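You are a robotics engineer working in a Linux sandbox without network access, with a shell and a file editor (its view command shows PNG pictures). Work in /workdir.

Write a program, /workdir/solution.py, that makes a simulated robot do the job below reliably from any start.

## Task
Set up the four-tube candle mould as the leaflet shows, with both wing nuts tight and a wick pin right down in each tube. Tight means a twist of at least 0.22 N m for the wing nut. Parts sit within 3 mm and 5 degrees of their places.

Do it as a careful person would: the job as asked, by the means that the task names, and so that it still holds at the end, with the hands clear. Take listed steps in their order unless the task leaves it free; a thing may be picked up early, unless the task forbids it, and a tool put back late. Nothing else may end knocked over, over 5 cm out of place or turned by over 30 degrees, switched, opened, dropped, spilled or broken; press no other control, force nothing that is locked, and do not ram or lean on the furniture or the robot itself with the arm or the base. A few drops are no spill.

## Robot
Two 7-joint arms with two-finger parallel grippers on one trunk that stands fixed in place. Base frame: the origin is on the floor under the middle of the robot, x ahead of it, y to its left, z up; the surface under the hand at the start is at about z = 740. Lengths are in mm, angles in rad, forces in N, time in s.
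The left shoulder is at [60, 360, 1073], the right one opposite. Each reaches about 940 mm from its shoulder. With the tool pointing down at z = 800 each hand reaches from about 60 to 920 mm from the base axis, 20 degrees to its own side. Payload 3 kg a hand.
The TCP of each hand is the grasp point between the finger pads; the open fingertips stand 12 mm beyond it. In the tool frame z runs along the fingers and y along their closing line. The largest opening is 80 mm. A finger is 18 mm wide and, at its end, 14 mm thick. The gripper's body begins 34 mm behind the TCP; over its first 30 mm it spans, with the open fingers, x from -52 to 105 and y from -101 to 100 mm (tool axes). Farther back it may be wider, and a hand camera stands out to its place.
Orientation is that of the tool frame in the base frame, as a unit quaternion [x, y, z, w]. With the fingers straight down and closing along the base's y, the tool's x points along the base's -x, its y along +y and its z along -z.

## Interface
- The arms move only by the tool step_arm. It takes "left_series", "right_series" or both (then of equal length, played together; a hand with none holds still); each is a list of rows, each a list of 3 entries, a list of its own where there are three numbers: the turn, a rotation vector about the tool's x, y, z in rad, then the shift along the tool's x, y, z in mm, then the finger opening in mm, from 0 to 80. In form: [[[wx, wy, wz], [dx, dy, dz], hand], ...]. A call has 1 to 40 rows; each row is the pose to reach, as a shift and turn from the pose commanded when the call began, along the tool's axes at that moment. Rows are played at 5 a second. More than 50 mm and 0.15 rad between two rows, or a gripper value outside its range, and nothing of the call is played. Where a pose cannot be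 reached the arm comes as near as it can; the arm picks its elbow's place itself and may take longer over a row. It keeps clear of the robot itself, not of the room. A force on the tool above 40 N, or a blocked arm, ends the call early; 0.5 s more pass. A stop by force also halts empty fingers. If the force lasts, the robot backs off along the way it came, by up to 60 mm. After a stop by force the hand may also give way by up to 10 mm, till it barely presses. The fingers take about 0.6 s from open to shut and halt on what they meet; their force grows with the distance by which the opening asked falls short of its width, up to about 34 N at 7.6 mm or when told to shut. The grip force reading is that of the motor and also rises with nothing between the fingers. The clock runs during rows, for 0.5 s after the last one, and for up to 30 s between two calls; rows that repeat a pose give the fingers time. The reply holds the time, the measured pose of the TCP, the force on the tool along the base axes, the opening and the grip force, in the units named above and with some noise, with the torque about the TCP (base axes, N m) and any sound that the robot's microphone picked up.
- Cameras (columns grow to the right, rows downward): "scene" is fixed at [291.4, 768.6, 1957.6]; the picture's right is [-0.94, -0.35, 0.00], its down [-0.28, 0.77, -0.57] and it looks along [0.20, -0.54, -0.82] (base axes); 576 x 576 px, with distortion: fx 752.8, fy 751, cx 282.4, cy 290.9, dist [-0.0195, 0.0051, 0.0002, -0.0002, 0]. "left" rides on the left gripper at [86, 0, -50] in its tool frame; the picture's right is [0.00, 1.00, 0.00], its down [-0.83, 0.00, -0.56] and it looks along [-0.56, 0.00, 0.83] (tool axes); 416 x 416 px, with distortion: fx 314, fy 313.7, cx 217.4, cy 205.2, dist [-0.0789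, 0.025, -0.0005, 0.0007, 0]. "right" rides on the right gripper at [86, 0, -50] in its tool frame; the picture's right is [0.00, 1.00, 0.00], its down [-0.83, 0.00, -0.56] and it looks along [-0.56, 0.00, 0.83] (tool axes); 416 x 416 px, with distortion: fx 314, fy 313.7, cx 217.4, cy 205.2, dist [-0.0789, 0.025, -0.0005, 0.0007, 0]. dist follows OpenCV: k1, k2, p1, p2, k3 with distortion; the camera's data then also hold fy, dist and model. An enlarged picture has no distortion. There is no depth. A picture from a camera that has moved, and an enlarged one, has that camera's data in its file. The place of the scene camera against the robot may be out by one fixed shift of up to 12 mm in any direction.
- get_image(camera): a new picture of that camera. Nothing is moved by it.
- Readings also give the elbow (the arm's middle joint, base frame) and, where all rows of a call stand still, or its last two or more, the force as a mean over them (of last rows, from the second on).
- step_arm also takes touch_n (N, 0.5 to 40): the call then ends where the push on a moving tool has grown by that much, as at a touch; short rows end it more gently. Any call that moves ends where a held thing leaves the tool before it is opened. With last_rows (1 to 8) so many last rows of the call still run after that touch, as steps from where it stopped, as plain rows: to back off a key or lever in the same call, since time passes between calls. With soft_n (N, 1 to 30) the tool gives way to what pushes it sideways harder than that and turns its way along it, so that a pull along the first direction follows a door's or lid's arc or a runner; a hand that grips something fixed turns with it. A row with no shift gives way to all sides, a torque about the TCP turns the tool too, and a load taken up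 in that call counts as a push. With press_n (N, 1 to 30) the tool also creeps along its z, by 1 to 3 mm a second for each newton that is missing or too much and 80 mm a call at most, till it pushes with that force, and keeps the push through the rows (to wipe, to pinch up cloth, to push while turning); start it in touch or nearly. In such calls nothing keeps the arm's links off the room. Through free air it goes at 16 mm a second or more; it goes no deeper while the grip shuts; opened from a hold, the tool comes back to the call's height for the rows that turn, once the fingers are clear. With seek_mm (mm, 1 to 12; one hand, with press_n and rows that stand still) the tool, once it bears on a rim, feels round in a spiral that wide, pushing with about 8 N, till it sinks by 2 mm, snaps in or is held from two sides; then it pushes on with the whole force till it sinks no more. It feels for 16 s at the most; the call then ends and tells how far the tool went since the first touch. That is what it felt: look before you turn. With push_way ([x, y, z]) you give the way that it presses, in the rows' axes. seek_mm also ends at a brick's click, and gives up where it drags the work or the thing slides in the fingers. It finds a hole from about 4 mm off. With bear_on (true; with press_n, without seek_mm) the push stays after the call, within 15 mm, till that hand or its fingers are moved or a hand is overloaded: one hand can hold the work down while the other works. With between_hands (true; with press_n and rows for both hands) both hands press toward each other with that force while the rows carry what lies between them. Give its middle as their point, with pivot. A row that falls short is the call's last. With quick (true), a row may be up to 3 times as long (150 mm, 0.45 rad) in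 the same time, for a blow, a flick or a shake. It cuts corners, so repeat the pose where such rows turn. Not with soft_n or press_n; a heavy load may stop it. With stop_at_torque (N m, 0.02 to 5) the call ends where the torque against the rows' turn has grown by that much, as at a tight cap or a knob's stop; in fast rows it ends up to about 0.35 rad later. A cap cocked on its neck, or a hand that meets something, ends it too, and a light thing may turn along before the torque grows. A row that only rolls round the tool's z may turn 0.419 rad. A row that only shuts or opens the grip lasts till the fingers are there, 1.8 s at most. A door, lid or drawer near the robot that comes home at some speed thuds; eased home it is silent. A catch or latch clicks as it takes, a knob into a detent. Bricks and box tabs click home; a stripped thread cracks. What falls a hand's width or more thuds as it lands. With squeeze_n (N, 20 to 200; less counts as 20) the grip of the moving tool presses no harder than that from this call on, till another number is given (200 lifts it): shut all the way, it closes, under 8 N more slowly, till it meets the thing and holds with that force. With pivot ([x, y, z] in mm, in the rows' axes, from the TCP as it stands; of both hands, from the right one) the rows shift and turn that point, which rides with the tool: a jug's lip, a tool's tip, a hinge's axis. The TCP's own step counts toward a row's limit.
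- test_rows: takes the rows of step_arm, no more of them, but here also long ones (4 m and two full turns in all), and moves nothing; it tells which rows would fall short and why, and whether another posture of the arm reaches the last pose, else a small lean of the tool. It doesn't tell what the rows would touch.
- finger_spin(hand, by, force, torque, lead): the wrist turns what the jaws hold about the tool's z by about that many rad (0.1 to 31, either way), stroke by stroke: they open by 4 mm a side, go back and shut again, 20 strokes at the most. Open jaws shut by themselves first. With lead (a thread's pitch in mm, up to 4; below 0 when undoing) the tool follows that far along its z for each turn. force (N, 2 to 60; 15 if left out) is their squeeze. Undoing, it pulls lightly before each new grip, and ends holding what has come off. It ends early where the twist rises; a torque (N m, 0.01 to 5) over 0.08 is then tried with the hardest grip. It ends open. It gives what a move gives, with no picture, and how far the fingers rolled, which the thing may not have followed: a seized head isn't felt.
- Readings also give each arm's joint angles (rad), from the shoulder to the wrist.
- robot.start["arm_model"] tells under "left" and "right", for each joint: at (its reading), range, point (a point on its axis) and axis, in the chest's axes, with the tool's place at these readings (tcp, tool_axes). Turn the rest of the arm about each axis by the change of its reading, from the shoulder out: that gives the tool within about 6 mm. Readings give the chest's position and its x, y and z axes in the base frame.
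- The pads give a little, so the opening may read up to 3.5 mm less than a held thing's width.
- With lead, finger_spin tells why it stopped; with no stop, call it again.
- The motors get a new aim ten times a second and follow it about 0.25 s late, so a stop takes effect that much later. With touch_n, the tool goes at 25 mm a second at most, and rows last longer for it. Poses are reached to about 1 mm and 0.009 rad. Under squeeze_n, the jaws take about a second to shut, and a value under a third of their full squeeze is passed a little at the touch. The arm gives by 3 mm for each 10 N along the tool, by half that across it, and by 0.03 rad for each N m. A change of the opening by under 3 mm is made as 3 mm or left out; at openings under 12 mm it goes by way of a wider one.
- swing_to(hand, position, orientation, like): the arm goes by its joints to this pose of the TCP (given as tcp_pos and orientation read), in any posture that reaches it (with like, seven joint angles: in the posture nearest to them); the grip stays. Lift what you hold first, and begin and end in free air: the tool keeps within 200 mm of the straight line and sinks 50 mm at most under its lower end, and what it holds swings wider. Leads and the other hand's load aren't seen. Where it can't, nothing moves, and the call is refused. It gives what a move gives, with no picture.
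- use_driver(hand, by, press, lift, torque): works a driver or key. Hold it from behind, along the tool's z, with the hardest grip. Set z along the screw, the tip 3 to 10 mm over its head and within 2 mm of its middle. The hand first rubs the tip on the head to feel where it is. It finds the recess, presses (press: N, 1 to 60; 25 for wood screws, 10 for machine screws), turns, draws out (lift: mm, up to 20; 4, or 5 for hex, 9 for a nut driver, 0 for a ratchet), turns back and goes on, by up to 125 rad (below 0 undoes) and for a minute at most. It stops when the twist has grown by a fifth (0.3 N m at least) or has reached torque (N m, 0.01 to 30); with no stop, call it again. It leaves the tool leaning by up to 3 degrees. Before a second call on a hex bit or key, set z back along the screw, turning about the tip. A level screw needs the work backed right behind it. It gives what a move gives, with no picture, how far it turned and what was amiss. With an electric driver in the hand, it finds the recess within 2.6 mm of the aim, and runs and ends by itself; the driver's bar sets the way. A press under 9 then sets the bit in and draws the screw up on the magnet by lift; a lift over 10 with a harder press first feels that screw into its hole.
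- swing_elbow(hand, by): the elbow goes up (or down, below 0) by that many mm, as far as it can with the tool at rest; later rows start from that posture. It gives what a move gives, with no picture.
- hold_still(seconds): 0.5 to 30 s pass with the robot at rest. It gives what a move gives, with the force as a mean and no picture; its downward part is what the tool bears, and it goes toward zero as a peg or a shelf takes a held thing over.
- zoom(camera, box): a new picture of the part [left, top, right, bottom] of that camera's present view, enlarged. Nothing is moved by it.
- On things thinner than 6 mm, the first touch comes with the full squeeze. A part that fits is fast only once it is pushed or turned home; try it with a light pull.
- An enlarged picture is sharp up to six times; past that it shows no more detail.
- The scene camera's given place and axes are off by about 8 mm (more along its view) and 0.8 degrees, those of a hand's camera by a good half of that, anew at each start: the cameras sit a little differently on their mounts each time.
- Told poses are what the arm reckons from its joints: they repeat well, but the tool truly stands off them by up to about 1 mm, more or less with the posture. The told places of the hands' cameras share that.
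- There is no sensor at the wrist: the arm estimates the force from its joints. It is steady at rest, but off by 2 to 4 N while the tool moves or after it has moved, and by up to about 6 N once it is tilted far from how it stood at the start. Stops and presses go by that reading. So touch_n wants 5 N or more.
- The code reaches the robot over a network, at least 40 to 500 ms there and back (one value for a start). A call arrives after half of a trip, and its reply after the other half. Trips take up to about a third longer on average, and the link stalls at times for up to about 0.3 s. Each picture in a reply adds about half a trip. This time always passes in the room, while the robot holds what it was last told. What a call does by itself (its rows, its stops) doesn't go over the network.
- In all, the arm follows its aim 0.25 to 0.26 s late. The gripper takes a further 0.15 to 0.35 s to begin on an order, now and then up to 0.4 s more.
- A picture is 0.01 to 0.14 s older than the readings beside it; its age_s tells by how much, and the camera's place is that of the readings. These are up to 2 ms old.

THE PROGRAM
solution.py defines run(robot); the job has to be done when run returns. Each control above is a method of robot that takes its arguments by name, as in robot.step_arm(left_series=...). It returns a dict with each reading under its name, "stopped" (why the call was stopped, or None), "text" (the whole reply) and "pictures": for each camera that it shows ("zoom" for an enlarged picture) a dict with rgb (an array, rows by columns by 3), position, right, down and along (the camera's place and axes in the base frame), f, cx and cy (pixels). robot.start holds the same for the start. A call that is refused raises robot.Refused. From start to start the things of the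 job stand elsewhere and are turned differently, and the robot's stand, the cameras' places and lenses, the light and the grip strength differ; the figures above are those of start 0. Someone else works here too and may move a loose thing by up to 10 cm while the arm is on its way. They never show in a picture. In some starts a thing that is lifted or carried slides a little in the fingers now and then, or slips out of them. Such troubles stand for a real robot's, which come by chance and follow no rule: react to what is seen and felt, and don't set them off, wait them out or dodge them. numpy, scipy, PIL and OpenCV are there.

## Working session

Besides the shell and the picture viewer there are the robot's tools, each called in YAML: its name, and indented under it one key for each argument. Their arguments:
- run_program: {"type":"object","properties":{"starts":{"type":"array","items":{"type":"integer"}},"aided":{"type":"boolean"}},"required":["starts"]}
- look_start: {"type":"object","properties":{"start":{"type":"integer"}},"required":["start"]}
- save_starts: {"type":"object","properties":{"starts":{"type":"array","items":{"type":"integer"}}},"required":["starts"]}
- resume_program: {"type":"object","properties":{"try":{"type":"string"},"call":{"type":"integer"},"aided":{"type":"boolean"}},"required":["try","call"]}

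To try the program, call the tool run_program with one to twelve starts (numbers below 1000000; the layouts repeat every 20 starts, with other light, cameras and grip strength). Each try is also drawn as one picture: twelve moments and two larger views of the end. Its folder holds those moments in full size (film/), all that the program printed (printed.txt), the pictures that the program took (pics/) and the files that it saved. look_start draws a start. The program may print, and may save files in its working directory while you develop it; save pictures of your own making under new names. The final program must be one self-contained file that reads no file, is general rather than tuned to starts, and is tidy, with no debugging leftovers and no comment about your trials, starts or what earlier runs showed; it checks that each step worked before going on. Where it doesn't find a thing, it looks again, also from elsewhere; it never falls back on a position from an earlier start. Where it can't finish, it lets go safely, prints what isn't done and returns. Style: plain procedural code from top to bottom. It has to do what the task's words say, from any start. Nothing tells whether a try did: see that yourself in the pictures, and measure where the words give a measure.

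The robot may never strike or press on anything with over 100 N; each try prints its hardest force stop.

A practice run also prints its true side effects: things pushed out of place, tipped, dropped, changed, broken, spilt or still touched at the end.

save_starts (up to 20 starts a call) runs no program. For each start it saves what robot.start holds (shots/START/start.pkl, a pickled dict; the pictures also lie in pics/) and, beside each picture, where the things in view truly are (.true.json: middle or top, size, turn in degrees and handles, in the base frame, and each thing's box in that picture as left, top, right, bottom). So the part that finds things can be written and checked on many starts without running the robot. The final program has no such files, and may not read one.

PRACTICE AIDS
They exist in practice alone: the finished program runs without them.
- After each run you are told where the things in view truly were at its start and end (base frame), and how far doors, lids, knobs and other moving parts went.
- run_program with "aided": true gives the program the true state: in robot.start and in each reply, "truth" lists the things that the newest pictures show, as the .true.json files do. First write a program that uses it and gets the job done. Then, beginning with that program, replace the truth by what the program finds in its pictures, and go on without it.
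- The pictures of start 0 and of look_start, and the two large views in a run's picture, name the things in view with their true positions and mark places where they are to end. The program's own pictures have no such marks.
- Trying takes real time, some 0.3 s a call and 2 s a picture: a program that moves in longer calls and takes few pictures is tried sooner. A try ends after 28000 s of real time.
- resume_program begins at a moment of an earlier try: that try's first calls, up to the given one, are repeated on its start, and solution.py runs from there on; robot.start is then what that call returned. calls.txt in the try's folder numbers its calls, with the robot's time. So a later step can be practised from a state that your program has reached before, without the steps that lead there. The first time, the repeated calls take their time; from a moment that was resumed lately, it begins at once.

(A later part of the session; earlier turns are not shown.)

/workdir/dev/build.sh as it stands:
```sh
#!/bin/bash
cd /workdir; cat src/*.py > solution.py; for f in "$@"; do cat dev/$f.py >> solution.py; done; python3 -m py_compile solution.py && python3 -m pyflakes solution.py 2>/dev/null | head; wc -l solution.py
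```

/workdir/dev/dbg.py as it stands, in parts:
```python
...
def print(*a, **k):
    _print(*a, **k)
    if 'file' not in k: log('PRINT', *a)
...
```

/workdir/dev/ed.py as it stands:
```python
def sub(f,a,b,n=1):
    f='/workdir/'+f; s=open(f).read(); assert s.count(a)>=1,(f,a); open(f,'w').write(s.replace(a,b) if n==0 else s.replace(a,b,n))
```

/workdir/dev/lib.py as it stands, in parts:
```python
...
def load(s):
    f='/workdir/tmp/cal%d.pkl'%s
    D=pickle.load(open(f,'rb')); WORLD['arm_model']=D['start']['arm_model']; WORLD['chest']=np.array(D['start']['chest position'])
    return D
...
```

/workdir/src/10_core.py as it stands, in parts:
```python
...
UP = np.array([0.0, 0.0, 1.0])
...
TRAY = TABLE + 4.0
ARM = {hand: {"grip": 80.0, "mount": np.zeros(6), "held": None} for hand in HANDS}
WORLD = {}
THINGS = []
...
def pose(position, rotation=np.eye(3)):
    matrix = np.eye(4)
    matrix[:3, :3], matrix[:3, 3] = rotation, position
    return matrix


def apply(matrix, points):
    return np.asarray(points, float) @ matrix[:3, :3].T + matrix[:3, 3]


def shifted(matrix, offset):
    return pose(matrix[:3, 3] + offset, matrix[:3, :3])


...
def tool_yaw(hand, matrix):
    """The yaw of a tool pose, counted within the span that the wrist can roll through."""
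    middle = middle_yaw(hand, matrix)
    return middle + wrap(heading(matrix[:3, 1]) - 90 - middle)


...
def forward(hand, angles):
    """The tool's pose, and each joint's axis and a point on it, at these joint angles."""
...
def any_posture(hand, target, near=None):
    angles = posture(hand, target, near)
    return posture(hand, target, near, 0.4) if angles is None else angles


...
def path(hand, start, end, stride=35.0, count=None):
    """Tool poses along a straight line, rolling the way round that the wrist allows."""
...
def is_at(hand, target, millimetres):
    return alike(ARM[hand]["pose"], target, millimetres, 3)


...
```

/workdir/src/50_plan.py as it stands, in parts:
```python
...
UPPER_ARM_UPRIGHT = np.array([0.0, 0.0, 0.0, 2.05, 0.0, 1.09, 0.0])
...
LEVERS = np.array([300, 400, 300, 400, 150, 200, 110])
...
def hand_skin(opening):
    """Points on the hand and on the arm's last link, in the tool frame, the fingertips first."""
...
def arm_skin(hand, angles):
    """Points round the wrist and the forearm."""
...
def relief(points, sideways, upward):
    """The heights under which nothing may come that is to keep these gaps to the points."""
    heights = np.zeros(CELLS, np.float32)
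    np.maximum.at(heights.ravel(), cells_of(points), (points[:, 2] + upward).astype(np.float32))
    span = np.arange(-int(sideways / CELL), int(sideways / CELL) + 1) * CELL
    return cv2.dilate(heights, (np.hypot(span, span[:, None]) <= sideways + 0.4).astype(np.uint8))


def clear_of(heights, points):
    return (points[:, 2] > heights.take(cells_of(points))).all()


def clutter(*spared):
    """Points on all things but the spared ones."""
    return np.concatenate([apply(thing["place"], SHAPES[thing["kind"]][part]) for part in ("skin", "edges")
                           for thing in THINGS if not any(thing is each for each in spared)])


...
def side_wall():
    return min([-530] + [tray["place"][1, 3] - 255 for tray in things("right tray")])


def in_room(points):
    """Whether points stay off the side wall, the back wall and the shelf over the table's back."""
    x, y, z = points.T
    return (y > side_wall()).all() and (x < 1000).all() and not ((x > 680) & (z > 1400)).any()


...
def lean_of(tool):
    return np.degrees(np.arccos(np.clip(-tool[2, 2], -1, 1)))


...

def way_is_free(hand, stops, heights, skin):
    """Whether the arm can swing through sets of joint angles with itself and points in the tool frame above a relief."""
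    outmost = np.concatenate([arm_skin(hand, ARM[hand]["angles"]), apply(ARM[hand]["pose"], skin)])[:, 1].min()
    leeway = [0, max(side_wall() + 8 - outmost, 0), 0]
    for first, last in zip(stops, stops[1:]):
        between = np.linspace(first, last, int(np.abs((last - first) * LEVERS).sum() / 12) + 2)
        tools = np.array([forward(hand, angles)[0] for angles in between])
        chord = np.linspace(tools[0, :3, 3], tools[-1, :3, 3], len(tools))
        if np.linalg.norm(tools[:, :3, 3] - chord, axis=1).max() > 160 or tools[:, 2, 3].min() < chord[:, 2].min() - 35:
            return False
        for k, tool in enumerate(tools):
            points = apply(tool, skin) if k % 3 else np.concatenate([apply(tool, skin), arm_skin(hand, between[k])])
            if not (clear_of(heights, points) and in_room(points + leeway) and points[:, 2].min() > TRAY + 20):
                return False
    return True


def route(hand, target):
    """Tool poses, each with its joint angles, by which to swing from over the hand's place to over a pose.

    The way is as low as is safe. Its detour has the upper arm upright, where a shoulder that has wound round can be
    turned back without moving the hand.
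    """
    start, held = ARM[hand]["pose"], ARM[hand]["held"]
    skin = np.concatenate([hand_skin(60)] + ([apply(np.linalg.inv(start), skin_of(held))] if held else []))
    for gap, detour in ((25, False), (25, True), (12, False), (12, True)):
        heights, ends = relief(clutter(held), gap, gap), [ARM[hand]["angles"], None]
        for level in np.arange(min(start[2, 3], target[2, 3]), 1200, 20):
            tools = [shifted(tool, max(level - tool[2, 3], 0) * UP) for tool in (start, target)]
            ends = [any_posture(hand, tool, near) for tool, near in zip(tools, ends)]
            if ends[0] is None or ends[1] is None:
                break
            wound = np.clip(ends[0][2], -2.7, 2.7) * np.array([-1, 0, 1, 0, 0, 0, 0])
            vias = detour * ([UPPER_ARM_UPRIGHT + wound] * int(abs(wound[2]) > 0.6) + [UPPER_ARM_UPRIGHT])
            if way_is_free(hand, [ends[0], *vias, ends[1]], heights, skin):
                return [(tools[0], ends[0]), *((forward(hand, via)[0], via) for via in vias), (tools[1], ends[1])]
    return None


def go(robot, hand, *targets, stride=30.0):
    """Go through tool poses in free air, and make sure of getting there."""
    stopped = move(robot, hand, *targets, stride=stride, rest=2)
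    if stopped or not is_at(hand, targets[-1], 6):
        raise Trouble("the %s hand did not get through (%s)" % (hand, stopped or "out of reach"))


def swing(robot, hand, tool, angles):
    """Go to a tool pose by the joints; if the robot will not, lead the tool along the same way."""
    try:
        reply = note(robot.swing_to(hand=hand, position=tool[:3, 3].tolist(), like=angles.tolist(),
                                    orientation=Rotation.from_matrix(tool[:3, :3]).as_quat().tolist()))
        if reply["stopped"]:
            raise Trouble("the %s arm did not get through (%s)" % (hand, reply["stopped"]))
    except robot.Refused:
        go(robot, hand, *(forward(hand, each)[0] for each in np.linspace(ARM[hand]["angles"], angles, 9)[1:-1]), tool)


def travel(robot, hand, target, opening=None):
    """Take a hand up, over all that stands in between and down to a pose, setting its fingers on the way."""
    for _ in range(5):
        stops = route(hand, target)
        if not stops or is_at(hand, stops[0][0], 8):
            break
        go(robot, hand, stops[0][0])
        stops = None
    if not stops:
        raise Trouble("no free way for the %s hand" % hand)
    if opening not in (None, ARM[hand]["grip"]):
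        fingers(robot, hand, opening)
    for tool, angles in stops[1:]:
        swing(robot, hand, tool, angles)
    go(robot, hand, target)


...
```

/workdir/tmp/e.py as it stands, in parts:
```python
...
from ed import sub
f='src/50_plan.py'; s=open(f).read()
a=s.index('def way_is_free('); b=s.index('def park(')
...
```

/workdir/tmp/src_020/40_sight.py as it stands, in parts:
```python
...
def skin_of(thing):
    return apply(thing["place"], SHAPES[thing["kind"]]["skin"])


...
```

```bash
cd /workdir; cat src/60_look.py src/70_handle.py
```

```text
# ---------------------------------------------------------------- looking round

MIDDLES = {"left": (520, 340), "right": (520, -280)}
# What there is to find, how many, and on which hand's side it is sought first.
STOCK = {"leaflet": (1, None), "frame": (1, None), "left tray": (1, "left"), "right tray": (1, "right"),
         "tube": (4, "left"), "former": (4, "left"), "block": (1, "right"), "trough": (1, "right"),
         "pin": (4, "right"), "spacer": (2, "right"), "nut": (2, "right")}


def lacking(kind):
    return STOCK[kind][0] - len(things(kind))


def forget(thing):
    WORLD["last seen"] = middle_of(thing)[:2]
    THINGS[:] = [other for other in THINGS if other is not thing]


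def survey(robot):
    """Picture the table from several sides, learn how the cameras sit, and find the things."""
    views = {hand: [] for hand in HANDS}
    for x, distance, yaw, pitch in ((520, 430, 0, 32), (720, 480, 0, 5), (520, 430, -90, 20), (540, 430, -170, 25),
                                    (520, 430, 60, 15)):
        paths = {hand: path(hand, ARM[hand]["pose"], aim([x, MIDDLES[hand][1], TRAY], distance, yaw * SIDE[hand], pitch))
                 for hand in HANDS}
        stopped = play(robot, {hand: poses + poses[-1:] * 2 for hand, poses in paths.items()})
        if stopped:
            raise Trouble("the hands were stopped while looking round (%s)" % stopped)
        for hand in HANDS:
            views[hand].append(picture(robot, hand))
    for hand in HANDS:
        go(robot, hand, aim([560, 40, TRAY], 470, -20 * SIDE[hand], 15))
        views[hand].append(picture(robot, hand))
        go(robot, hand, PARK[hand])
        ARM[hand]["mount"] = calibrate(views[hand], MIDDLES[hand])
        views[hand] = [mounted(view, ARM[hand]["mount"]) for view in views[hand]]
    between = [views[hand][k] for hand in HANDS for k in (1, -1)]
    search(table_map(between, (760, 0), (150, 330)), "leaflet", 1)
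    charts = {None: table_map(between, (560, 30), (200, 260)), "left": table_map(views["left"], (560, 330), (300, 240)),
              "right": table_map(views["right"], (600, -290), (340, 260))}
    for kind, (_, side) in STOCK.items():
        if lacking(kind):
            search(charts[side], kind, lacking(kind))


def stations(robot, point, distance, count):
    """Aim the nearer hand's camera at a point on the table from so many sides, giving the hand at each."""
    hand = "left" if point[1] > 0 else "right"
    park(robot, OTHER[hand])
    for yaw, pitch in ((0, 28), (-70, 15), (-130, 24), (55, 15), (-20, 0), (20, 10), (-90, 30)):
        target = aim([point[0], point[1], TRAY], distance, yaw * SIDE[hand], pitch)
        if count and route(hand, target):
            travel(robot, hand, target, None if ARM[hand]["held"] else 80)
            count -= 1
            yield hand


def look_closely(robot, part):
    """See exactly how a fallen part lies, from two sides."""
    views = [close_up(robot, hand, skin_of(part), 20) for hand in stations(robot, middle_of(part), 330, 2)]
    for slack in ((3, 3, 3, 5, 5, 12), (1, 1, 1, 2, 2, 5)):
        fit(part, views, slack, part["place"])
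    if views and support(part, views) < 0.45:
        forget(part)
        raise Trouble("the %s is not where it was thought to lie" % part["kind"])
    part.update(slack=(2, 2, 2, 1.5, 1.5, 2), studied=True)


def has_gone(thing, views):
    """Whether pictures that take in a loose thing's place show that it is not there."""
    if thing["kind"] in ("frame", "leaflet") or "seat" in thing or any(ARM[hand]["held"] is thing for hand in HANDS):
        return False
    views = [view for view in views if in_sight(view, project(view, skin_of(thing))).mean() > 0.9]
    return sum(len(outline_in(view, thing)[0]) > 25 for view in views) > 1 and support(thing, views) < 0.25


def find_missing(robot):
    """Look for the things that are not known, first where one was last seen, then further and further from there."""
    near = WORLD.get("last seen", np.array([560.0, 0.0]))
    spots = [np.array([x, y]) for x in (450, 700) for y in (-330, -90, 150, 390)]
    for spot in [near] + sorted(spots, key=lambda spot: np.linalg.norm(spot - near)):
        if any(lacking(kind) for kind in STOCK):
            chart = table_map([picture(robot, hand) for hand in stations(robot, spot, 420, 4)], spot, (230, 230))
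            THINGS[:] = [thing for thing in THINGS if not has_gone(thing, chart["views"])]
            for kind in STOCK:
                if lacking(kind) and chart["views"]:
                    search(chart, kind, lacking(kind))


def find_frame(robot):
    """Find the frame anew after it has been moved."""
    old = things("frame")[0]
    forget(old)
    find_missing(robot)
    if lacking("frame"):
        THINGS.append(old)
    frame = things("frame")[0]
    if frame["place"][:3, 0] @ old["place"][:3, 0] < 0:
        frame["place"] = frame["place"] @ pose([0, 0, 0], rot_z(180))
    carry_parts(frame)


# ---------------------------------------------------------------- taking and putting

# For each part: the height of its seat in the frame, how far above that it enters, and round which height and how
# widely the mould's edges are looked at to aim it.
SEATS = {"former": (6.0, 8.0, 14, 48), "tube": (24.0, 12.0, 28, 32), "trough": (128.0, 35.0, 134, 170),
         "spacer": (137.2, 25.6, 156, 14), "nut": (154.2, 8.6, 158, 14), "pin": (137.2, 122.0, 137, 40)}


def mould():
    return things("frame")[0]["place"]


def has_slipped(hand):
    return bool(ARM[hand]["held"]) and ARM[hand]["opening"] < max(ARM[hand]["width"] - 6, 0.4 * ARM[hand]["width"])


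def check_hold(hand):
    if has_slipped(hand):
        raise Trouble("the %s slipped out of the fingers" % ARM[hand]["held"]["kind"])


def creep(robot, hand, *targets, stride=2.0, touch=7.0):
    """Go on slowly, as far as the last pose or till something is touched."""
    move(robot, hand, *targets, stride=stride, touch_n=touch)
    check_hold(hand)


def press(robot, hand, poses, force, **options):
    """Go through tool poses while pushing straight down."""
    play(robot, {hand: poses}, press_n=force, push_way=(-ARM[hand]["pose"][2, :3]).tolist(), **options)
    check_hold(hand)


def rise_over(thing, tool, way):
    """How far the tool has to draw back for its fingertips to be level with a thing's top."""
    return (skin_of(thing)[:, 2].max() - apply(tool, [[-9, 0, 12], [9, 0, 12]])[:, 2].min()) / way[2]


def take(robot, plan):
    """Come over a thing, see exactly where it is, grip it and lift it."""
    hand, thing, target = plan["hand"], plan["thing"], plan["tool"]
    kind, way = thing["kind"], way_out(target, plan["slanted"])
    rise = rise_over(thing, target, way)
    back = max(RUN_IN * plan["slanted"], rise + 20)
    park(robot, OTHER[hand])
    travel(robot, hand, shifted(target, back * way), plan["opening"])
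    if plan["slanted"]:
        go(robot, hand, shifted(target, (rise + 20) * way), stride=15.0)
    before, views = thing["place"], [close_up(robot, hand, skin_of(thing))]
    fit(thing, views, np.array(thing["slack"]) * [1, 1, 0.25, 1, 1, 1])
    seen = thing["place"] @ np.linalg.inv(before) @ target
    moved = seen[:3, 3] - target[:3, 3]
    target = pose(seen[:3, 3], rot_z(heading(seen[:3, 1]) - heading(target[:3, 1])) @ target[:3, :3])
    target[2, 3] = max(target[2, 3], plan["tool"][2, 3])
    there = support(thing, views) > 0.5
    if not there or np.linalg.norm(moved) > 2 and gap_cost(target, plan["slanted"], plan["opening"], surroundings(thing)) > 9:
        go(robot, hand, shifted(plan["tool"], back * way), stride=15.0)
        if not there:
            forget(thing)
        raise Trouble("the %s is no longer where it was seen" % kind)
    creep(robot, hand, shifted(target, (rise + 4) * way), target, stride=4.0, touch=8.0)
    if is_at(hand, target, 3):
        fingers(robot, hand, 0)
    if not max(plan["width"] - 4.5, 0.6) < ARM[hand]["opening"] < plan["width"] + 2.5:
        fingers(robot, hand, plan["opening"])
        go(robot, hand, shifted(ARM[hand]["pose"], back * way), stride=15.0)
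        forget(thing)
        raise Trouble("the fingers did not get hold of the %s" % kind)
    plan["origin"], thing["moves"] = thing["place"], thing.get("moves", 0) + 1
    ARM[hand].update(held=thing, hold=np.linalg.inv(target) @ thing["place"], width=ARM[hand]["opening"])
    lift = 70 if kind == "pin" and upright(thing) else back - 15
    go(robot, hand, shifted(target, 4 * UP), shifted(target, 4 * UP + lift * way), stride=10.0)


def sight_held(hand, view):
    """Correct where the held thing sits in the fingers, where it may have slid or swung, and tell whether it shows."""
    thing, tool = ARM[hand]["held"], ARM[hand]["pose"]
    check_hold(hand)
    if thing["kind"] == "pin":
        view = dict(view, focus=apply(thing["place"], 10 * UP), reach=50)
    for slack in ((1.5, 0.4, 1.5, 0.7, 2.5, 0.7), (5, 0.4, 6, 1, 10, 1), (6, 1, 6, 5, 18, 6)):
        thing["place"] = tool @ ARM[hand]["hold"]
        if thing["kind"] == "pin":
            fit(thing, [view], (0, 0, 0, 0, 0, 9), thing["place"])
        fit(thing, [view], slack, tool)
        if support(thing, [view]) > 0.53:
            ARM[hand]["hold"] = np.linalg.inv(tool) @ thing["place"]
            return True
    thing["place"] = tool @ ARM[hand]["hold"]
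    return False


def sight_mould(view, focus, reach, doubt):
    """Correct the mould's place by its edges round a point, and tell whether they are there."""
    frame, views = things("frame")[0], [dict(view, focus=focus, reach=reach)]
    before = frame["place"]
    frame["place"] = shifted(before, (TABLE - before[2, 3]) * UP)
    fit(frame, views, doubt * np.array([1, 1, 0.4, 0, 0, 0.33 if reach > 100 else 0.07]), pose(focus))
    there = support(frame, views) > 0.4
    frame["place"] = frame["place"] if there else before
    carry_parts(frame)
    return there


def over(hand, place, height):
    """The tool pose that brings the held thing so high over a place."""
    return shifted(place @ np.linalg.inv(ARM[hand]["hold"]), height * UP)


def height_over(thing, seat):
    return thing["place"][2, 3] - (mould() @ seat)[2, 3]


def line_up(robot, hand, seat):
    """Bring the held part just over the height at which it enters its seat, by looking at both."""
    part = ARM[hand]["held"]
    _, entry, mouth, reach = SEATS[part["kind"]]
    inward = np.sign(mould()[:2, 1] @ ([60, 360 * SIDE[hand]] - mould()[:2, 3]))
    beside = pose([0, 50 * inward * (part["kind"] == "trough"), 0])
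    travel(robot, hand, over(hand, mould() @ beside @ seat, entry + 32))
    for first in (True, False):
        focus = apply(mould(), [seat[0, 3], 0, mouth])
        view = close_up(robot, hand, np.concatenate([skin_of(part), focus + ring(min(reach, 80), 0, 5)[0]]))
        if not sight_held(hand, view):
            raise Trouble("the %s does not sit in the fingers as it should" % part["kind"])
        if (first or part["kind"] != "trough") and not sight_mould(view, focus, reach, 1.5 if first else 0.5):
            find_frame(robot)
            raise Trouble("the mould was not where it had been seen")
        if first:
            go(robot, hand, over(hand, mould() @ seat, entry + 18), over(hand, mould() @ seat, entry + 12), stride=10.0)


def let_go(robot, hand):
    """Open the fingers and draw them up from the thing."""
    thing = ARM[hand]["held"]
    ARM[hand]["held"] = None
    fingers(robot, hand, int(ARM[hand]["width"]) + 10)
    go(robot, hand, shifted(ARM[hand]["pose"], (rise_over(thing, ARM[hand]["pose"], UP) + 25) * UP), stride=10.0)


def set_down(robot, hand, goal):
    """Put the held part down on the table for the time being."""
    part = ARM[hand]["held"]
    travel(robot, hand, over(hand, goal, 32))
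    known = sight_held(hand, close_up(robot, hand, skin_of(part)))
    creep(robot, hand, over(hand, goal, 10), over(hand, goal, -3), stride=4.0)
    if known and skin_of(part)[:, 2].min() > floor_at(goal[:3, 3]) + 12:
        go(robot, hand, over(hand, goal, 32), stride=15.0)
        raise Trouble("something is in the way of the %s" % part["kind"])
    let_go(robot, hand)
    part.update(place=goal, slack=(4, 4, 4, 8, 8, 8), studied=False)
    if goal[2, 2] > 0.8:
        part["place"] = pose([goal[0, 3], goal[1, 3], floor_at(goal[:3, 3])], rot_z(heading(goal[:3, 0])))
        part["slack"] = (4, 4, 0, 0, 0, 0 if part["kind"] in TURNED else 12)
    if not known:
        forget(part)
        raise Trouble("the %s was put down unseen" % part["kind"])


def feed_pin(robot, hand, goal):
    """Lower the held pin to a place in a tube; if its tip lands beside the former's funnel, try to either side."""
    pin, seat = ARM[hand]["held"], seat_of("pin", 0)
    level = shifted(goal, (mould() @ seat - goal)[2, 3] * UP)
    across = unit(np.cross(ARM[hand]["pose"][:3, 1], UP))
    for offset in (0, 7, -7, 12, -12):
        aside, height = shifted(level, offset * across), height_over(pin, seat)
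        creep(robot, hand, over(hand, aside, height), over(hand, aside, 14), over(hand, goal, 0), stride=4.0)
        if height_over(pin, seat) < 16.5:
            return
        go(robot, hand, shifted(ARM[hand]["pose"], 10 * UP), stride=5.0)
    go(robot, hand, over(hand, level, height_over(pin, seat)), over(hand, level, SEATS["pin"][1] + 32), stride=10.0)
    raise Trouble("the pin did not find its way into the former")


def stand_in_tube(robot, hand, goal):
    """Stand a pin that is held from the side in a tube, from where it can be taken from above."""
    pin = ARM[hand]["held"]
    travel(robot, hand, over(hand, goal, SEATS["pin"][1] + 22))
    if not sight_held(hand, close_up(robot, hand, skin_of(pin))):
        raise Trouble("the pin does not sit in the fingers as it should")
    feed_pin(robot, hand, goal)
    let_go(robot, hand)
    pin["place"] = pose([goal[0, 3], goal[1, 3], mould()[2, 3] + SEATS["pin"][0]], rot_z(heading(goal[:3, 0])))
    pin["slack"] = (4, 4, 4, 1, 1, 12)


def sits_right(robot, hand, part, seat):
    """Whether a picture shows a part in its seat; if so it counts as a part of the mould from now on."""
    views, spin = [close_up(robot, hand, skin_of(part))], 0 if part["kind"] in TURNED else 3
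    for guess in (mould() @ seat, part["place"]):
        part["place"], part["slack"] = guess, (1.5, 1.5, 2, 3, 3, spin)
        fit(part, views, part["slack"])
        if support(part, views) > 0.5:
            if alike(part["place"], mould() @ seat, 2.6, 4):
                part["seat"] = seat
                carry_parts(things("frame")[0])
            break
    return "seat" in part


def put_in(robot, hand, seat):
    """Lower the held part into its seat, feeling for the way in if it catches, and let go."""
    part = ARM[hand]["held"]
    kind, entry = part["kind"], SEATS[part["kind"]][1]
    line_up(robot, hand, seat)
    if kind == "pin":
        feed_pin(robot, hand, shifted(mould() @ seat, -5 * UP))
    else:
        creep(robot, hand, over(hand, mould() @ seat, entry + 3), over(hand, mould() @ seat, -5))
    for _ in range(2):
        if height_over(part, seat) > 2:
            press(robot, hand, [ARM[hand]["pose"]] * 3, 10, seek_mm=2.5)
    if height_over(part, seat) > (6 if kind == "pin" else entry - 4):
        go(robot, hand, shifted(ARM[hand]["pose"], (entry + 25 - height_over(part, seat)) * UP), stride=10.0)
        raise Trouble("the %s did not go in" % kind)
    let_go(robot, hand)
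    if not sits_right(robot, hand, part, seat):
        raise Trouble("the %s does not sit right" % kind)
```

```bash
cd /workdir; cat src/75_nuts.py src/80_steps.py src/90_run.py
```

```text
# ---------------------------------------------------------------- the wing nuts

THREAD = 1.25
TIGHT = 0.30
FIRST_TURN = 165
# The tool's pose in a nut's frame with the fingers shut on the hub, one on each side of the wings.
FLAT_GRIP = pose([0, 0, 15.5], tool_down(0))


def best_sweep(hands, nut, seat, grip, span):
    """The first hand that can turn a nut clockwise by a span of degrees, and the nut's seat at the start; or None."""
    around, seats = surroundings(nut), spun(seat, 15)
    for hand in hands:
        tools = [mould() @ place @ grip for place in seats]
        costs = np.array([pose_cost(hand, tool, False, 52, around, np.inf) for tool in tools])
        totals = np.full(len(seats), np.inf)
        for k in range(len(seats)):
            window = k - np.arange(span // 15 + 1)
            if tool_yaw(hand, tools[k]) > tool_yaw(hand, tools[window[-1]]):
                totals[k] = costs[window].max() + costs[window].mean()
        if np.isfinite(totals.min()):
            return hand, seats[totals.argmin()]
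    return None, None


def start_nut(robot, hand, seat):
    """Set the held nut on its stud and turn it till a light pull shows that the thread has caught."""
    nut = ARM[hand]["held"]
    _, seat = best_sweep([hand], nut, seat, np.linalg.inv(ARM[hand]["hold"]), FIRST_TURN)
    if seat is None:
        raise Trouble("there is no room to start the wing nut")
    line_up(robot, hand, seat)
    creep(robot, hand, over(hand, mould() @ seat, SEATS["nut"][1] + 3), over(hand, mould() @ seat, 0), stride=1.0)
    turns = [nudge([0, 0, 0, 0, 0, -angle], pose(nut["place"][:3, 3])) for angle in np.linspace(0, FIRST_TURN, 22)]
    press(robot, hand, [each @ ARM[hand]["pose"] for each in turns], 5)
    low = ARM[hand]["pose"]
    creep(robot, hand, shifted(low, 7 * UP), stride=1.0)
    if not is_at(hand, low, 3.5):
        go(robot, hand, shifted(ARM[hand]["pose"], 25 * UP), stride=10.0)
        raise Trouble("the wing nut did not catch its thread")
    nut["seat"] = np.linalg.inv(mould()) @ pose(nut["place"][:3, 3], rot_z(heading(nut["place"][:3, 0])))
    nut["hand"] = hand
    let_go(robot, hand)


def sight_nut(robot, hand, nut):
    """Correct a nut's height on its stud and the way its wings point."""
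    views, guess = [close_up(robot, hand, skin_of(nut))], nut["place"]
    for spin in (12, 45, 90, 135):
        nut["place"] = guess @ pose([0, 0, 0], rot_z(spin))
        fit(nut, views, (0.6, 0.6, 0.8, 0, 0, 18))
        fit(nut, views, (0.3, 0.3, 0.4, 0, 0, 4))
        if support(nut, views) > 0.55:
            nut["place"] = pose([*guess[:2, 3], (guess[2, 3] + nut["place"][2, 3]) / 2], nut["place"][:3, :3])
            nut["seat"] = np.linalg.inv(mould()) @ nut["place"]
            return
    nut["place"] = guess
    raise Trouble("the wing nut does not show on its stud")


def roll_to(robot, hand, yaw, step, **options):
    """Roll an upright tool round its own axis to a yaw, and return the twist that it feels there at rest."""
    angle = tool_yaw(hand, ARM[hand]["pose"]) - yaw
    count = int(abs(angle) / step) + 1
    play(robot, {hand: [ARM[hand]["pose"] @ pose([0, 0, 0], rot_z(angle * min(k / count, 1))) for k in range(1, count + 3)]},
         **options)
    return ARM[hand]["moment"][2]


def stroke(robot, hand, nut, last, idle):
    """Grip a nut and turn it as far as the last yaw, or till it is tight; let go, and return its twist."""
    yaw = first = tool_yaw(hand, ARM[hand]["pose"])
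    height, twist = height_over(nut, seat_of("nut", 0)), idle
    fingers(robot, hand, 0)
    for _ in range(40):
        if 11 < ARM[hand]["opening"] < 19 and yaw > last + 3 and twist - idle < TIGHT + 0.08:
            if twist - idle > 0.1:
                twist = roll_to(robot, hand, yaw - 5, 6)
            else:
                roll_to(robot, hand, last, 22 if height > 2 else 7, stop_at_torque=0.6)
                twist = roll_to(robot, hand, tool_yaw(hand, ARM[hand]["pose"]) - 3, 6)
            yaw = tool_yaw(hand, ARM[hand]["pose"])
    held = ARM[hand]["pose"]
    fingers(robot, hand, 54)
    pulled = (held - ARM[hand]["pose"])[:2, 3]
    nut["place"] = pose(nut["place"][:3, 3] + [*(0.6 * pulled), -min(THREAD * (first - yaw) / 360, max(height, 0))],
                        rot_z(yaw - first) @ nut["place"][:3, :3])
    return twist


def tighten(robot, nut):
    """Run a nut down its stud, half a turn at a time, till the twist that it takes shows it to be tight."""
    span = 210
    carry_parts(things("frame")[0])
    hand, first = best_sweep([nut["hand"], OTHER[nut["hand"]]], nut, nut["seat"], FLAT_GRIP, span)
    if hand is None:
        raise Trouble("there is no room to tighten the wing nut")
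    last, idle = tool_yaw(hand, mould() @ first @ FLAT_GRIP) - span, None

    def astride():
        yaw = last + span - (last + span - heading(nut["place"][:3, 0])) % 180
        return pose(apply(nut["place"], FLAT_GRIP[:3, 3]), tool_down(yaw))

    park(robot, OTHER[hand])
    travel(robot, hand, shifted(astride(), 40 * UP), 54)
    sight_nut(robot, hand, nut)
    go(robot, hand, shifted(astride(), 40 * UP), shifted(astride(), 20 * UP))
    for _ in range(26):
        roll_to(robot, hand, tool_yaw(hand, astride()), 22)
        go(robot, hand, astride(), stride=8.0)
        twist = stroke(robot, hand, nut, last, ARM[hand]["moment"][2] if idle is None else idle)
        idle = ARM[hand]["moment"][2]
        sight_nut(robot, hand, nut)
        if twist - idle > TIGHT:
            nut["tight"] = height_over(nut, seat_of("nut", 0)) < 2
            break
    go(robot, hand, shifted(ARM[hand]["pose"], 45 * UP), stride=10.0)
    if not nut.get("tight"):
        raise Trouble("the wing nut did not come tight on its spacer")


# ---------------------------------------------------------------- what to move next

def seat_of(kind, x):
    return pose([x, 0, SEATS[kind][0]], rot_z(90 if kind == "pin" else 0))


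def seated(kind, x):
    """The parts of a kind that sit in the mould at this place along it: one or none."""
    return [part for part in things(kind) if "seat" in part and abs(part["seat"][0, 3] - x) < 5]


def at_mould(part):
    return (np.abs(apply(np.linalg.inv(mould()), middle_of(part))[:2]) < SHAPES["frame"]["box"][1, :2]).all()


def tipped(part, degrees):
    """The attitude of a fallen part when its axis is turned to so many degrees from upright."""
    return turn([1, 0, 0], degrees) @ rot_z(0 if part["kind"] == "nut" else -roll_of(part))


def standing_goals(part):
    """Places at which a fallen part stands up when let go, though held a little tipped; for a pin, the free tubes."""
    if part["kind"] == "pin":
        return [(rise / 5, shifted(place, rise * UP)) for x in SLOTS if not seated("pin", x)
                for rise in (3, 12) for place in spun(mould() @ seat_of("pin", x), 15)]
    tips = (0,) if part["kind"] == "tube" else (0, 10, -10, 18, -18, 24, -24, 29, -29)
    return resting_goals(part, [(abs(tip) / 4, tipped(part, tip)) for tip in tips])


def roomy_goals(part):
    """Free places to shift a part to; for a fallen one, priced by how well it can be taken there to be stood up."""
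    if upright(part):
        return [] if part["kind"] == "pin" else resting_goals(part, [(0.0, part["place"][:3, :3])])
    around, goals = surroundings(part), []
    as_it_is = (2 + 15 * abs(part["place"][2, 2]), part["place"][:3, :3])
    for price, place in resting_goals(part, [(0.0, tipped(part, 90)), (0.0, tipped(part, -90)), as_it_is]):
        ease = 12.0
        for _, tool, width in grips(dict(part, place=place)):
            if tool[:3, 2] @ place[:3, 2] < -0.35:
                ease = min([ease] + [pose_cost(hand, tool, True, round(width) + 14, around, ease) for hand in HANDS])
        goals.append((price + ease, place))
    return goals


def next_move(kind, x):
    """The plan for the next move toward filling a seat: into it if that can be, else to a handier place."""
    def seat_goals(_):
        return [(0.0, place) for place in spun(mould() @ seat_of(kind, x), 180 if kind in ("trough", "pin") else 15)]

    def serves(hand, grip):
        starts_nut = kind == "nut" and goals_for is seat_goals
        return not starts_nut or best_sweep([hand], part, seat_of(kind, x), grip, FIRST_TURN + 15)[0]

    loose = [part for part in things(*HOLDS) if "seat" not in part]
    wanted = [part for part in loose if part["kind"] == kind]
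    wanted = [part for part in wanted if at_mould(part)] or wanted
    standing, fallen = ([part for part in wanted if upright(part) == state] for state in (True, False))
    gaps = [(min(np.linalg.norm(skin_of(part) - middle_of(other), axis=1).min() for other in wanted), part)
            for part in loose if wanted and part["kind"] not in (kind, "trough") and not part.get("moves")]
    beside = [part for gap, part in sorted(gaps, key=lambda entry: entry[0]) if gap < 110]
    choices = [(standing * (kind != "pin"), seat_goals, 12), (fallen, standing_goals, 22), (fallen, roomy_goals, 35),
               (standing, seat_goals, 12), (standing, roomy_goals, 18), (standing, seat_goals, 45),
               (fallen, standing_goals, 45), (wanted, roomy_goals, 60)] + [([part], roomy_goals, 60) for part in beside]
    for parts, goals_for, bound in choices:
        plan = None
        for part in parts:
            if goals_for is not roomy_goals or part.get("moves", 0) < 4:
                holds = grips(part) + (pinches(part) if goals_for is roomy_goals else [])
                plan = choose(part, holds, goals_for(part), plan["cost"] if plan else bound, serves) or plan
        if plan:
            return dict(plan, seat=np.linalg.inv(mould()) @ plan["goal"] if goals_for is seat_goals else None)
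    for part in wanted:
        forget(part)
    raise Trouble("no %s can be brought to its seat" % kind)


# ---------------------------------------------------------------- the job

STEPS = ([(kind, SLOTS[k]) for kind in ("former", "tube") for k in (0, 3, 1, 2)] + [("trough", 0.0)]
         + [(kind, x) for kind in ("spacer", "nut") for x in STUDS] + [("pin", x) for x in SLOTS])


def is_done(kind, x):
    return any(kind != "nut" or part.get("tight") for part in seated(kind, x))


def deliver(robot, plan):
    """Bring the held part where the plan wants it, or back where it was if that has failed three times."""
    hand, part = plan["hand"], plan["thing"]
    plan["tries"] = plan.get("tries", 0) + 1
    if plan["tries"] > 3 and (part["kind"] != "pin" or plan["origin"][2, 2] < 0.8):
        set_down(robot, hand, plan["origin"])
    elif plan["seat"] is None and part["kind"] == "pin" and plan["goal"][2, 2] > 0.8:
        stand_in_tube(robot, hand, plan["goal"])
    elif plan["seat"] is None:
        set_down(robot, hand, plan["goal"])
    elif part["kind"] == "nut":
        start_nut(robot, hand, plan["seat"])
    else:
        put_in(robot, hand, plan["seat"])


def recover(robot, plan):
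    """Find out what a failed move has left behind, and look for whatever is lost."""
    note(robot.hold_still(seconds=1.5))
    if plan:
        FAILED_POSES.extend((plan["hand"], plan[end]) for end in ("tool", "end"))
    if plan and has_slipped(plan["hand"]):
        hand, part = plan["hand"], plan["thing"]
        let_go(robot, hand)
        close = plan["seat"] is not None and np.linalg.norm((part["place"] - mould() @ plan["seat"])[:2, 3]) < 15
        if not (close and sits_right(robot, hand, part, plan["seat"])):
            forget(part)
    find_missing(robot)


def fill_seat(robot, kind, x):
    """Do one step of the leaflet, in as many moves and tries as it takes."""
    plan, failed = None, False
    for _ in range(14):
        try:
            if failed:
                recover(robot, plan)
            if not seated(kind, x):
                if not (plan and ARM[plan["hand"]]["held"]):
                    plan = None
                    for part in things(kind):
                        if not upright(part) and not part.get("studied"):
                            look_closely(robot, part)
                    plan = next_move(kind, x)
                    take(robot, plan)
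                deliver(robot, plan)
            if kind == "nut" and seated(kind, x):
                tighten(robot, seated(kind, x)[0])
            failed = False
        except (Trouble, robot.Refused) as trouble:
            print("Setback:", trouble)
            failed = True
        if is_done(kind, x):
            return
    raise Trouble("too many setbacks with the %s" % kind)


def withdraw(robot, hand):
    """Lower anything still held till it rests, let go of it, and take the hand out of the way."""
    try:
        if ARM[hand]["held"]:
            drop = skin_of(ARM[hand]["held"])[:, 2].min() - TABLE
            move(robot, hand, shifted(ARM[hand]["pose"], -(drop + 3) * UP), stride=4.0, touch_n=6.0)
            let_go(robot, hand)
        park(robot, hand)
    except (Trouble, robot.Refused) as trouble:
        print("The %s hand stays where it is: %s" % (hand, trouble))


def run(robot):
    wake(robot)
    try:
        survey(robot)
        find_missing(robot)
        if lacking("frame"):
            raise Trouble("the mould's frame was not found")
        for kind, x in STEPS:
            fill_seat(robot, kind, x)
    except (Trouble, robot.Refused) as trouble:
        print("Stopped:", trouble)
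    for hand in HANDS:
        withdraw(robot, hand)
    left = ["%s at %+.0f mm" % step for step in STEPS if not is_done(*step)]
    print("Not done: " + ", ".join(left) if left else "The mould is set up.")
```

```bash
cd /workdir; dev/build.sh dbg; rm -rf tmp/src_022; cp -r src tmp/src_022; sleep 420; cat tmp/t_plan.out
```

```text
1879 solution.py
5 199s spR9.7/20s ~nuR12.3/12sP39>13^89 nuL9.3/6 ~nuR5.3/14>14^89 ~nuR11.6/16>48^24 nuR2.2/12
11 246s spR8.6/6 spL11.5/12s nuL8.0/12 ~nuR11.4/0P39>1^89 ~nuR3.3/0>0^89 ~nuR10.7/44>26^18 nuL4.7/0 ~piR7.2/3>89^0(R1)
```

```bash
cd /workdir; cat dev/why_route.py; cat dev/lib.py | head -40; cat tmp/t_plan.out
```

```text
import sys; sys.path.insert(0,'dev')
from lib import *
S=pickle.load(open(sys.argv[1],'rb')); ARM.update(S['ARM']); WORLD.update(S['WORLD']); THINGS[:]=S['THINGS']; hand=S['hand']; target=S['target']
start, held = ARM[hand]["pose"], ARM[hand]["held"]
print(hand,'start',start[:3,3],'lean %.0f yaw %.0f'%(lean_of(start),tool_yaw(hand,start)),start[:3,2],'target',target[:3,3],'lean %.0f yaw %.0f'%(lean_of(target),tool_yaw(hand,target)),target[:3,2], ARM[hand]['angles'])
skin = np.concatenate([hand_skin(60)] + ([apply(np.linalg.inv(start), skin_of(held))] if held else []))
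points = np.concatenate([clutter(held), apply(ARM[OTHER[hand]]["pose"], hand_skin(80))])
heights=relief(points,10,10)
for detour in (False,True):
  for level in np.arange(min(start[2, 3], target[2, 3]), 1200, 20):
    corners = [shifted(tool, max(level - tool[2, 3], 0) * UP) for tool in (start, target)]
    if detour:
        middle = path(hand, *corners, count=2)[0]
        middle[:2, 3] = 470, 0.5 * middle[1, 3] + 100 * SIDE[hand]
        corners.insert(1, middle)
    poses = corners[:1] + [tool for pair in zip(corners, corners[1:]) for tool in path(hand, *pair, 14)]
    o=''; angles=ARM[hand]['angles']
    for tool in poses:
        p=apply(tool,skin)
        c='.'
        if not clear_of(heights,p): c='c'
        elif not in_room(p): c='r'
        elif p[:,2].min()<=TRAY+12: c='f'
        else:
            a=posture(hand,tool,angles,0.4)
            if a is None: c='K' if posture(hand,tool) is None else 'k'
            else:
                angles=a
                if not clear_of(heights,arm_skin(hand,a)): c='a'
                elif not in_room(arm_skin(hand,a)): c='R'
        o+=c
    print(int(detour),'%.0f'%level,o)
import sys,glob,pickle,time
import numpy as np,cv2
np.set_printoptions(precision=2,suppress=True,linewidth=200)
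for _f in sorted(glob.glob('/workdir/src/*.py')): exec(compile(open(_f).read(),_f,'exec'))
def load(s):
    f='/workdir/tmp/cal%d.pkl'%s
    D=pickle.load(open(f,'rb')); WORLD['arm_model']=D['start']['arm_model']; WORLD['chest']=np.array(D['start']['chest position'])
    return D
def tile(ims,cols,out='/workdir/tmp/a.png',scale=1):
    if scale!=1: ims=[cv2.resize(np.ascontiguousarray(i),None,fx=scale,fy=scale,interpolation=cv2.INTER_AREA if scale<1 else cv2.INTER_CUBIC) for i in ims]
    h=max(i.shape[0] for i in ims); w=max(i.shape[1] for i in ims); rows=(len(ims)+cols-1)//cols
    M=np.zeros((h*rows,w*cols,3),np.uint8)
    for j,i in enumerate(ims):
        if i.ndim==2: i=np.dstack([i]*3)
        M[(j//cols)*h:(j//cols)*h+i.shape[0],(j%cols)*w:(j%cols)*w+i.shape[1]]=i
    cv2.imwrite(out,M[...,::-1])
from scipy.ndimage import map_coordinates,maximum_filter
from scipy.optimize import minimize
def _escore(v,P,T,s=0.8):
    u=project(v,P); t=unit(project(v,P+T*0.1)-u); n=t[...,::-1]*[1,-1]
    if ('g',s) not in v: v['g',s]=cv2.GaussianBlur(v['rgb'].astype(np.float32),(0,0),s)
    im=v['g',s]; S=lambda u:np.stack([map_coordinates(im[...,k],[u[...,1],u[...,0]],order=1,mode='nearest') for k in range(3)],-1)
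    return np.sqrt(np.linalg.norm(S(u+n*.7)-S(u-n*.7),axis=-1)+1)*((u>1)&(u<414)).all(-1)
def circ(x,y,z,r,n=90):
    a=np.arange(n)*2*np.pi/n
    return np.c_[x+r*np.cos(a),y+r*np.sin(a),z+0*a],np.c_[-np.sin(a),np.cos(a),0*a]
def fitc(cs,p0,ss=(3,0.8)):
    p=np.array(p0,float)
    for s in ss:
        f=lambda p:-sum(_escore(c,*circ(*p),s).mean() for c in cs)
        p=minimize(f,p,method='Nelder-Mead',options=dict(initial_simplex=p+np.r_[np.zeros((1,4)),np.eye(4)*0.3],xatol=.01)).x
    return p,-f(p)/len(cs)
def scanrz(cs,x,y,rs,zs,k=6):
    M=np.array([[np.mean([_escore(c,*circ(x,y,z,r,60)).mean() for c in cs]) for r in rs] for z in zs])
    I=np.argwhere(M==maximum_filter(M,5)); I=sorted(I,key=lambda i:-M[tuple(i)])[:k]
    for i,j in I: print('   z %.2f r %.2f score %.2f'%(zs[i],rs[j],M[i,j]))
def tri(cs,us):
    A=np.zeros((3,3));b=np.zeros(3)
    for c,u in zip(cs,us):
        d=rays(c,u)[0]; M=np.eye(3)-np.outer(d,d); A+=M; b+=M@c['camera'][:3,3]
5 199s spR9.7/20s ~nuR12.3/12sP39>13^89 nuL9.3/6 ~nuR5.3/14>14^89 ~nuR11.6/16>48^24 nuR2.2/12
11 246s spR8.6/6 spL11.5/12s nuL8.0/12 ~nuR11.4/0P39>1^89 ~nuR3.3/0>0^89 ~nuR10.7/44>26^18 nuL4.7/0 ~piR7.2/3>89^0(R1)
```

```bash
cd /workdir; cat > dev/why_route.py <<'EOF'
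import sys; sys.path.insert(0,'dev')
from lib import *
S=pickle.load(open(sys.argv[1],'rb')); ARM.update(S['ARM']); WORLD.update(S['WORLD']); THINGS[:]=S['THINGS']; hand=S['hand']; target=S['target']
start, held = ARM[hand]["pose"], ARM[hand]["held"]
print(hand,'start',start[:3,3],'lean %.0f yaw %.0f'%(lean_of(start),tool_yaw(hand,start)),start[:3,2],'target',target[:3,3],'lean %.0f yaw %.0f'%(lean_of(target),tool_yaw(hand,target)),target[:3,2], ARM[hand]['angles'],'wall',side_wall())
skin = np.concatenate([hand_skin(60)] + ([apply(np.linalg.inv(start), skin_of(held))] if held else []))
heights=relief(clutter(held),12,12)
for detour in (False,True):
  ends=[ARM[hand]['angles'],None]
  for level in np.arange(min(start[2, 3], target[2, 3]), 1200, 20):
    tools = [shifted(tool, max(level - tool[2, 3], 0) * UP) for tool in (start, target)]
    ends = [any_posture(hand, tool, near) for tool, near in zip(tools, ends)]
    if ends[0] is None or ends[1] is None: print('no posture',level,[e is None for e in ends]); break
    stops=[ends[0]]+[UPPER_ARM_UPRIGHT]*detour+[ends[1]]; o=''
    for first,last in zip(stops,stops[1:]):
        between = np.linspace(first, last, int(np.abs((last - first) * LEVERS).sum() / 36) + 2)
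        T = np.array([forward(hand, angles)[0] for angles in between])
        chord = np.linspace(T[0, :3, 3], T[-1, :3, 3], len(T))
        for tool,a in zip(T,between):
            p=apply(tool,skin); A=arm_skin(hand,a)
            o+='c' if not clear_of(heights,p) else 'r' if not in_room(p) else 'f' if p[:,2].min()<=TRAY+20 else 'a' if not clear_of(heights,A) else 'R' if not in_room(A) else '.'
        o+=' dev %.0f sink %.0f|'%(np.linalg.norm(T[:, :3, 3] - chord, axis=1).max(),chord[:, 2].min()-T[:, 2, 3].min())
    if int(level)//20%3==0: print(int(detour),'%.0f'%level,o)
print(ends)
EOF
export OMP_NUM_THREADS=1 OPENBLAS_NUM_THREADS=1; python3 dev/why_route.py tmp/noroute11.pkl
```

```text
right start [ 724.76 -344.62  778.82] lean 4 yaw 117 [-0.03  0.06 -1.  ] target [ 552.81   59.1  1060.52] lean 90 yaw 146 [ 0.83 -0.56 -0.  ] [ 0.01  0.78  0.    1.7   0.09  0.7  -2.1 ] wall -530
0 799 ....................ccccccccc. dev 63 sink 0|
0 859 ....................ccccccc. dev 61 sink 0|
0 919 ....................ccccc. dev 60 sink 8|
0 979 .....................cccc. dev 59 sink 23|
0 1039 ......................cc.. dev 58 sink 43|
0 1099 .......................... dev 59 sink 50|
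0 1159 rrrrrrrrr................. dev 60 sink 48|
1 799 ...................... dev 25 sink 0|..........................c... dev 68 sink 34|
1 859 .................... dev 17 sink 0|..........................c... dev 68 sink 34|
1 919 ................... dev 12 sink 0|..........................c... dev 68 sink 34|
1 979 .................. dev 8 sink 0|..........................c... dev 68 sink 34|
1 1039 .................. dev 6 sink 0|..........................c... dev 68 sink 34|
1 1099 .................... dev 6 sink 0|............................. dev 70 sink 36|
1 1159 rrrrrrrrrrrrrrrr...... dev 9 sink 0|............................. dev 72 sink 18|
[array([ 0.01,  0.39,  0.  ,  1.21,  0.06,  1.58, -2.04]), array([ 1.04,  0.29,  0.  ,  1.78, -1.54,  1.62, -1.07])]
```

```bash
cd /workdir; python3 - <<'EOF'
import sys; sys.path.insert(0,'dev')
from ed import sub
f='src/50_plan.py'
sub(f,'''def way_is_free(hand, stops, heights, skin):''','''def postures_along(stops, stride):
    """Sets of joint angles that lead from the first of the given ones through the others, the hand moving so far each."""
    return [angles for first, last in zip(stops, stops[1:])
            for angles in np.linspace(first, last, int(np.abs(last - first) @ LEVERS / stride) + 2)[1:]]


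def way_is_free(hand, stops, heights, skin):''')
sub(f,'''    for first, last in zip(stops, stops[1:]):
        between = np.linspace(first, last, int(np.abs((last - first) * LEVERS).sum() / 12) + 2)
        tools = np.array([forward(hand, angles)[0] for angles in between])
        chord = np.linspace(tools[0, :3, 3], tools[-1, :3, 3], len(tools))
        if np.linalg.norm(tools[:, :3, 3] - chord, axis=1).max() > 160 or tools[:, 2, 3].min() < chord[:, 2].min() - 35:
            return False
        for k, tool in enumerate(tools):
            points = apply(tool, skin) if k % 3 else np.concatenate([apply(tool, skin), arm_skin(hand, between[k])])
            if not (clear_of(heights, points) and in_room(points + leeway) and points[:, 2].min() > TRAY + 20):
                return False
    return True
''','''    for k, angles in enumerate(stops[:1] + postures_along(stops, 12)):
        points = np.concatenate([apply(forward(hand, angles)[0], skin)] + ([] if k % 3 else [arm_skin(hand, angles)]))
        if not (clear_of(heights, points) and in_room(points + leeway) and points[:, 2].min() > TRAY + 20):
            return False
    return True
''')
sub(f,'''    """Tool poses, each with its joint angles, by which to swing from over the hand's place to over a pose.
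''','''    """Sets of joint angles by which to swing from over the hand's place to over a pose; None if there is no way.
''')
sub(f,'''            tools = [shifted(tool, max(level - tool[2, 3], 0) * UP) for tool in (start, target)]
            ends = [any_posture(hand, tool, near) for tool, near in zip(tools, ends)]
''','''            tools = [shifted(tool, max(level - tool[2, 3], 0) * UP) for tool in (start, target)]
            ends = [any_posture(hand, tool, near) for tool, near in zip(tools, ends)]
''')
sub(f,'''                return [(tools[0], ends[0]), *((forward(hand, via)[0], via) for via in vias), (tools[1], ends[1])]
''','''                return [ends[0], *vias, ends[1]]
''')
sub(f,'''def swing(robot, hand, tool, angles):
    """Go to a tool pose by the joints; if the robot will not, lead the tool along the same way."""
    try:
''','''def swing(robot, hand, angles):
    """Go to a posture by the joints; if the robot will not, lead the tool along the same way."""
    tool = forward(hand, angles)[0]
    try:
''')
sub(f,'''        go(robot, hand, *(forward(hand, each)[0] for each in np.linspace(ARM[hand]["angles"], angles, 9)[1:-1]), tool)
''','''        go(robot, hand, *(forward(hand, each)[0] for each in postures_along([ARM[hand]["angles"], angles], 80)))
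''')
sub(f,'''        if not stops or is_at(hand, stops[0][0], 8):
            break
        go(robot, hand, stops[0][0])
''','''        if not stops or is_at(hand, forward(hand, stops[0])[0], 8):
            break
        go(robot, hand, forward(hand, stops[0])[0])
''')
sub(f,'''    for tool, angles in stops[1:]:
        swing(robot, hand, tool, angles)
''','''    for angles in postures_along(stops, 600):
        swing(robot, hand, angles)
''')
EOF
grep -n "route\|swing" dev/dbg.py; dev/build.sh dbg; rm -rf tmp/src_022; cp -r src tmp/src_022; cat tmp/t_plan.out
```

```text
91:_route = route
92:def route(hand, target):
93:    r = _route(hand, target)
94:    if r is None: log('NO ROUTE', hand, target[:3, 3]); pickle.dump(dict(ARM=ARM, WORLD=WORLD, THINGS=THINGS, hand=hand, target=target), open('noroute_%04d.pkl' % DBG['n'], 'wb'))
1880 solution.py
5 199s spR9.7/20s ~nuR12.3/12sP39>13^89 nuL9.3/6 ~nuR5.3/14>14^89 ~nuR11.6/16>48^24 nuR2.2/12
11 246s spR8.6/6 spL11.5/12s nuL8.0/12 ~nuR11.4/0P39>1^89 ~nuR3.3/0>0^89 ~nuR10.7/44>26^18 nuL4.7/0 ~piR7.2/3>89^0(R1)
```

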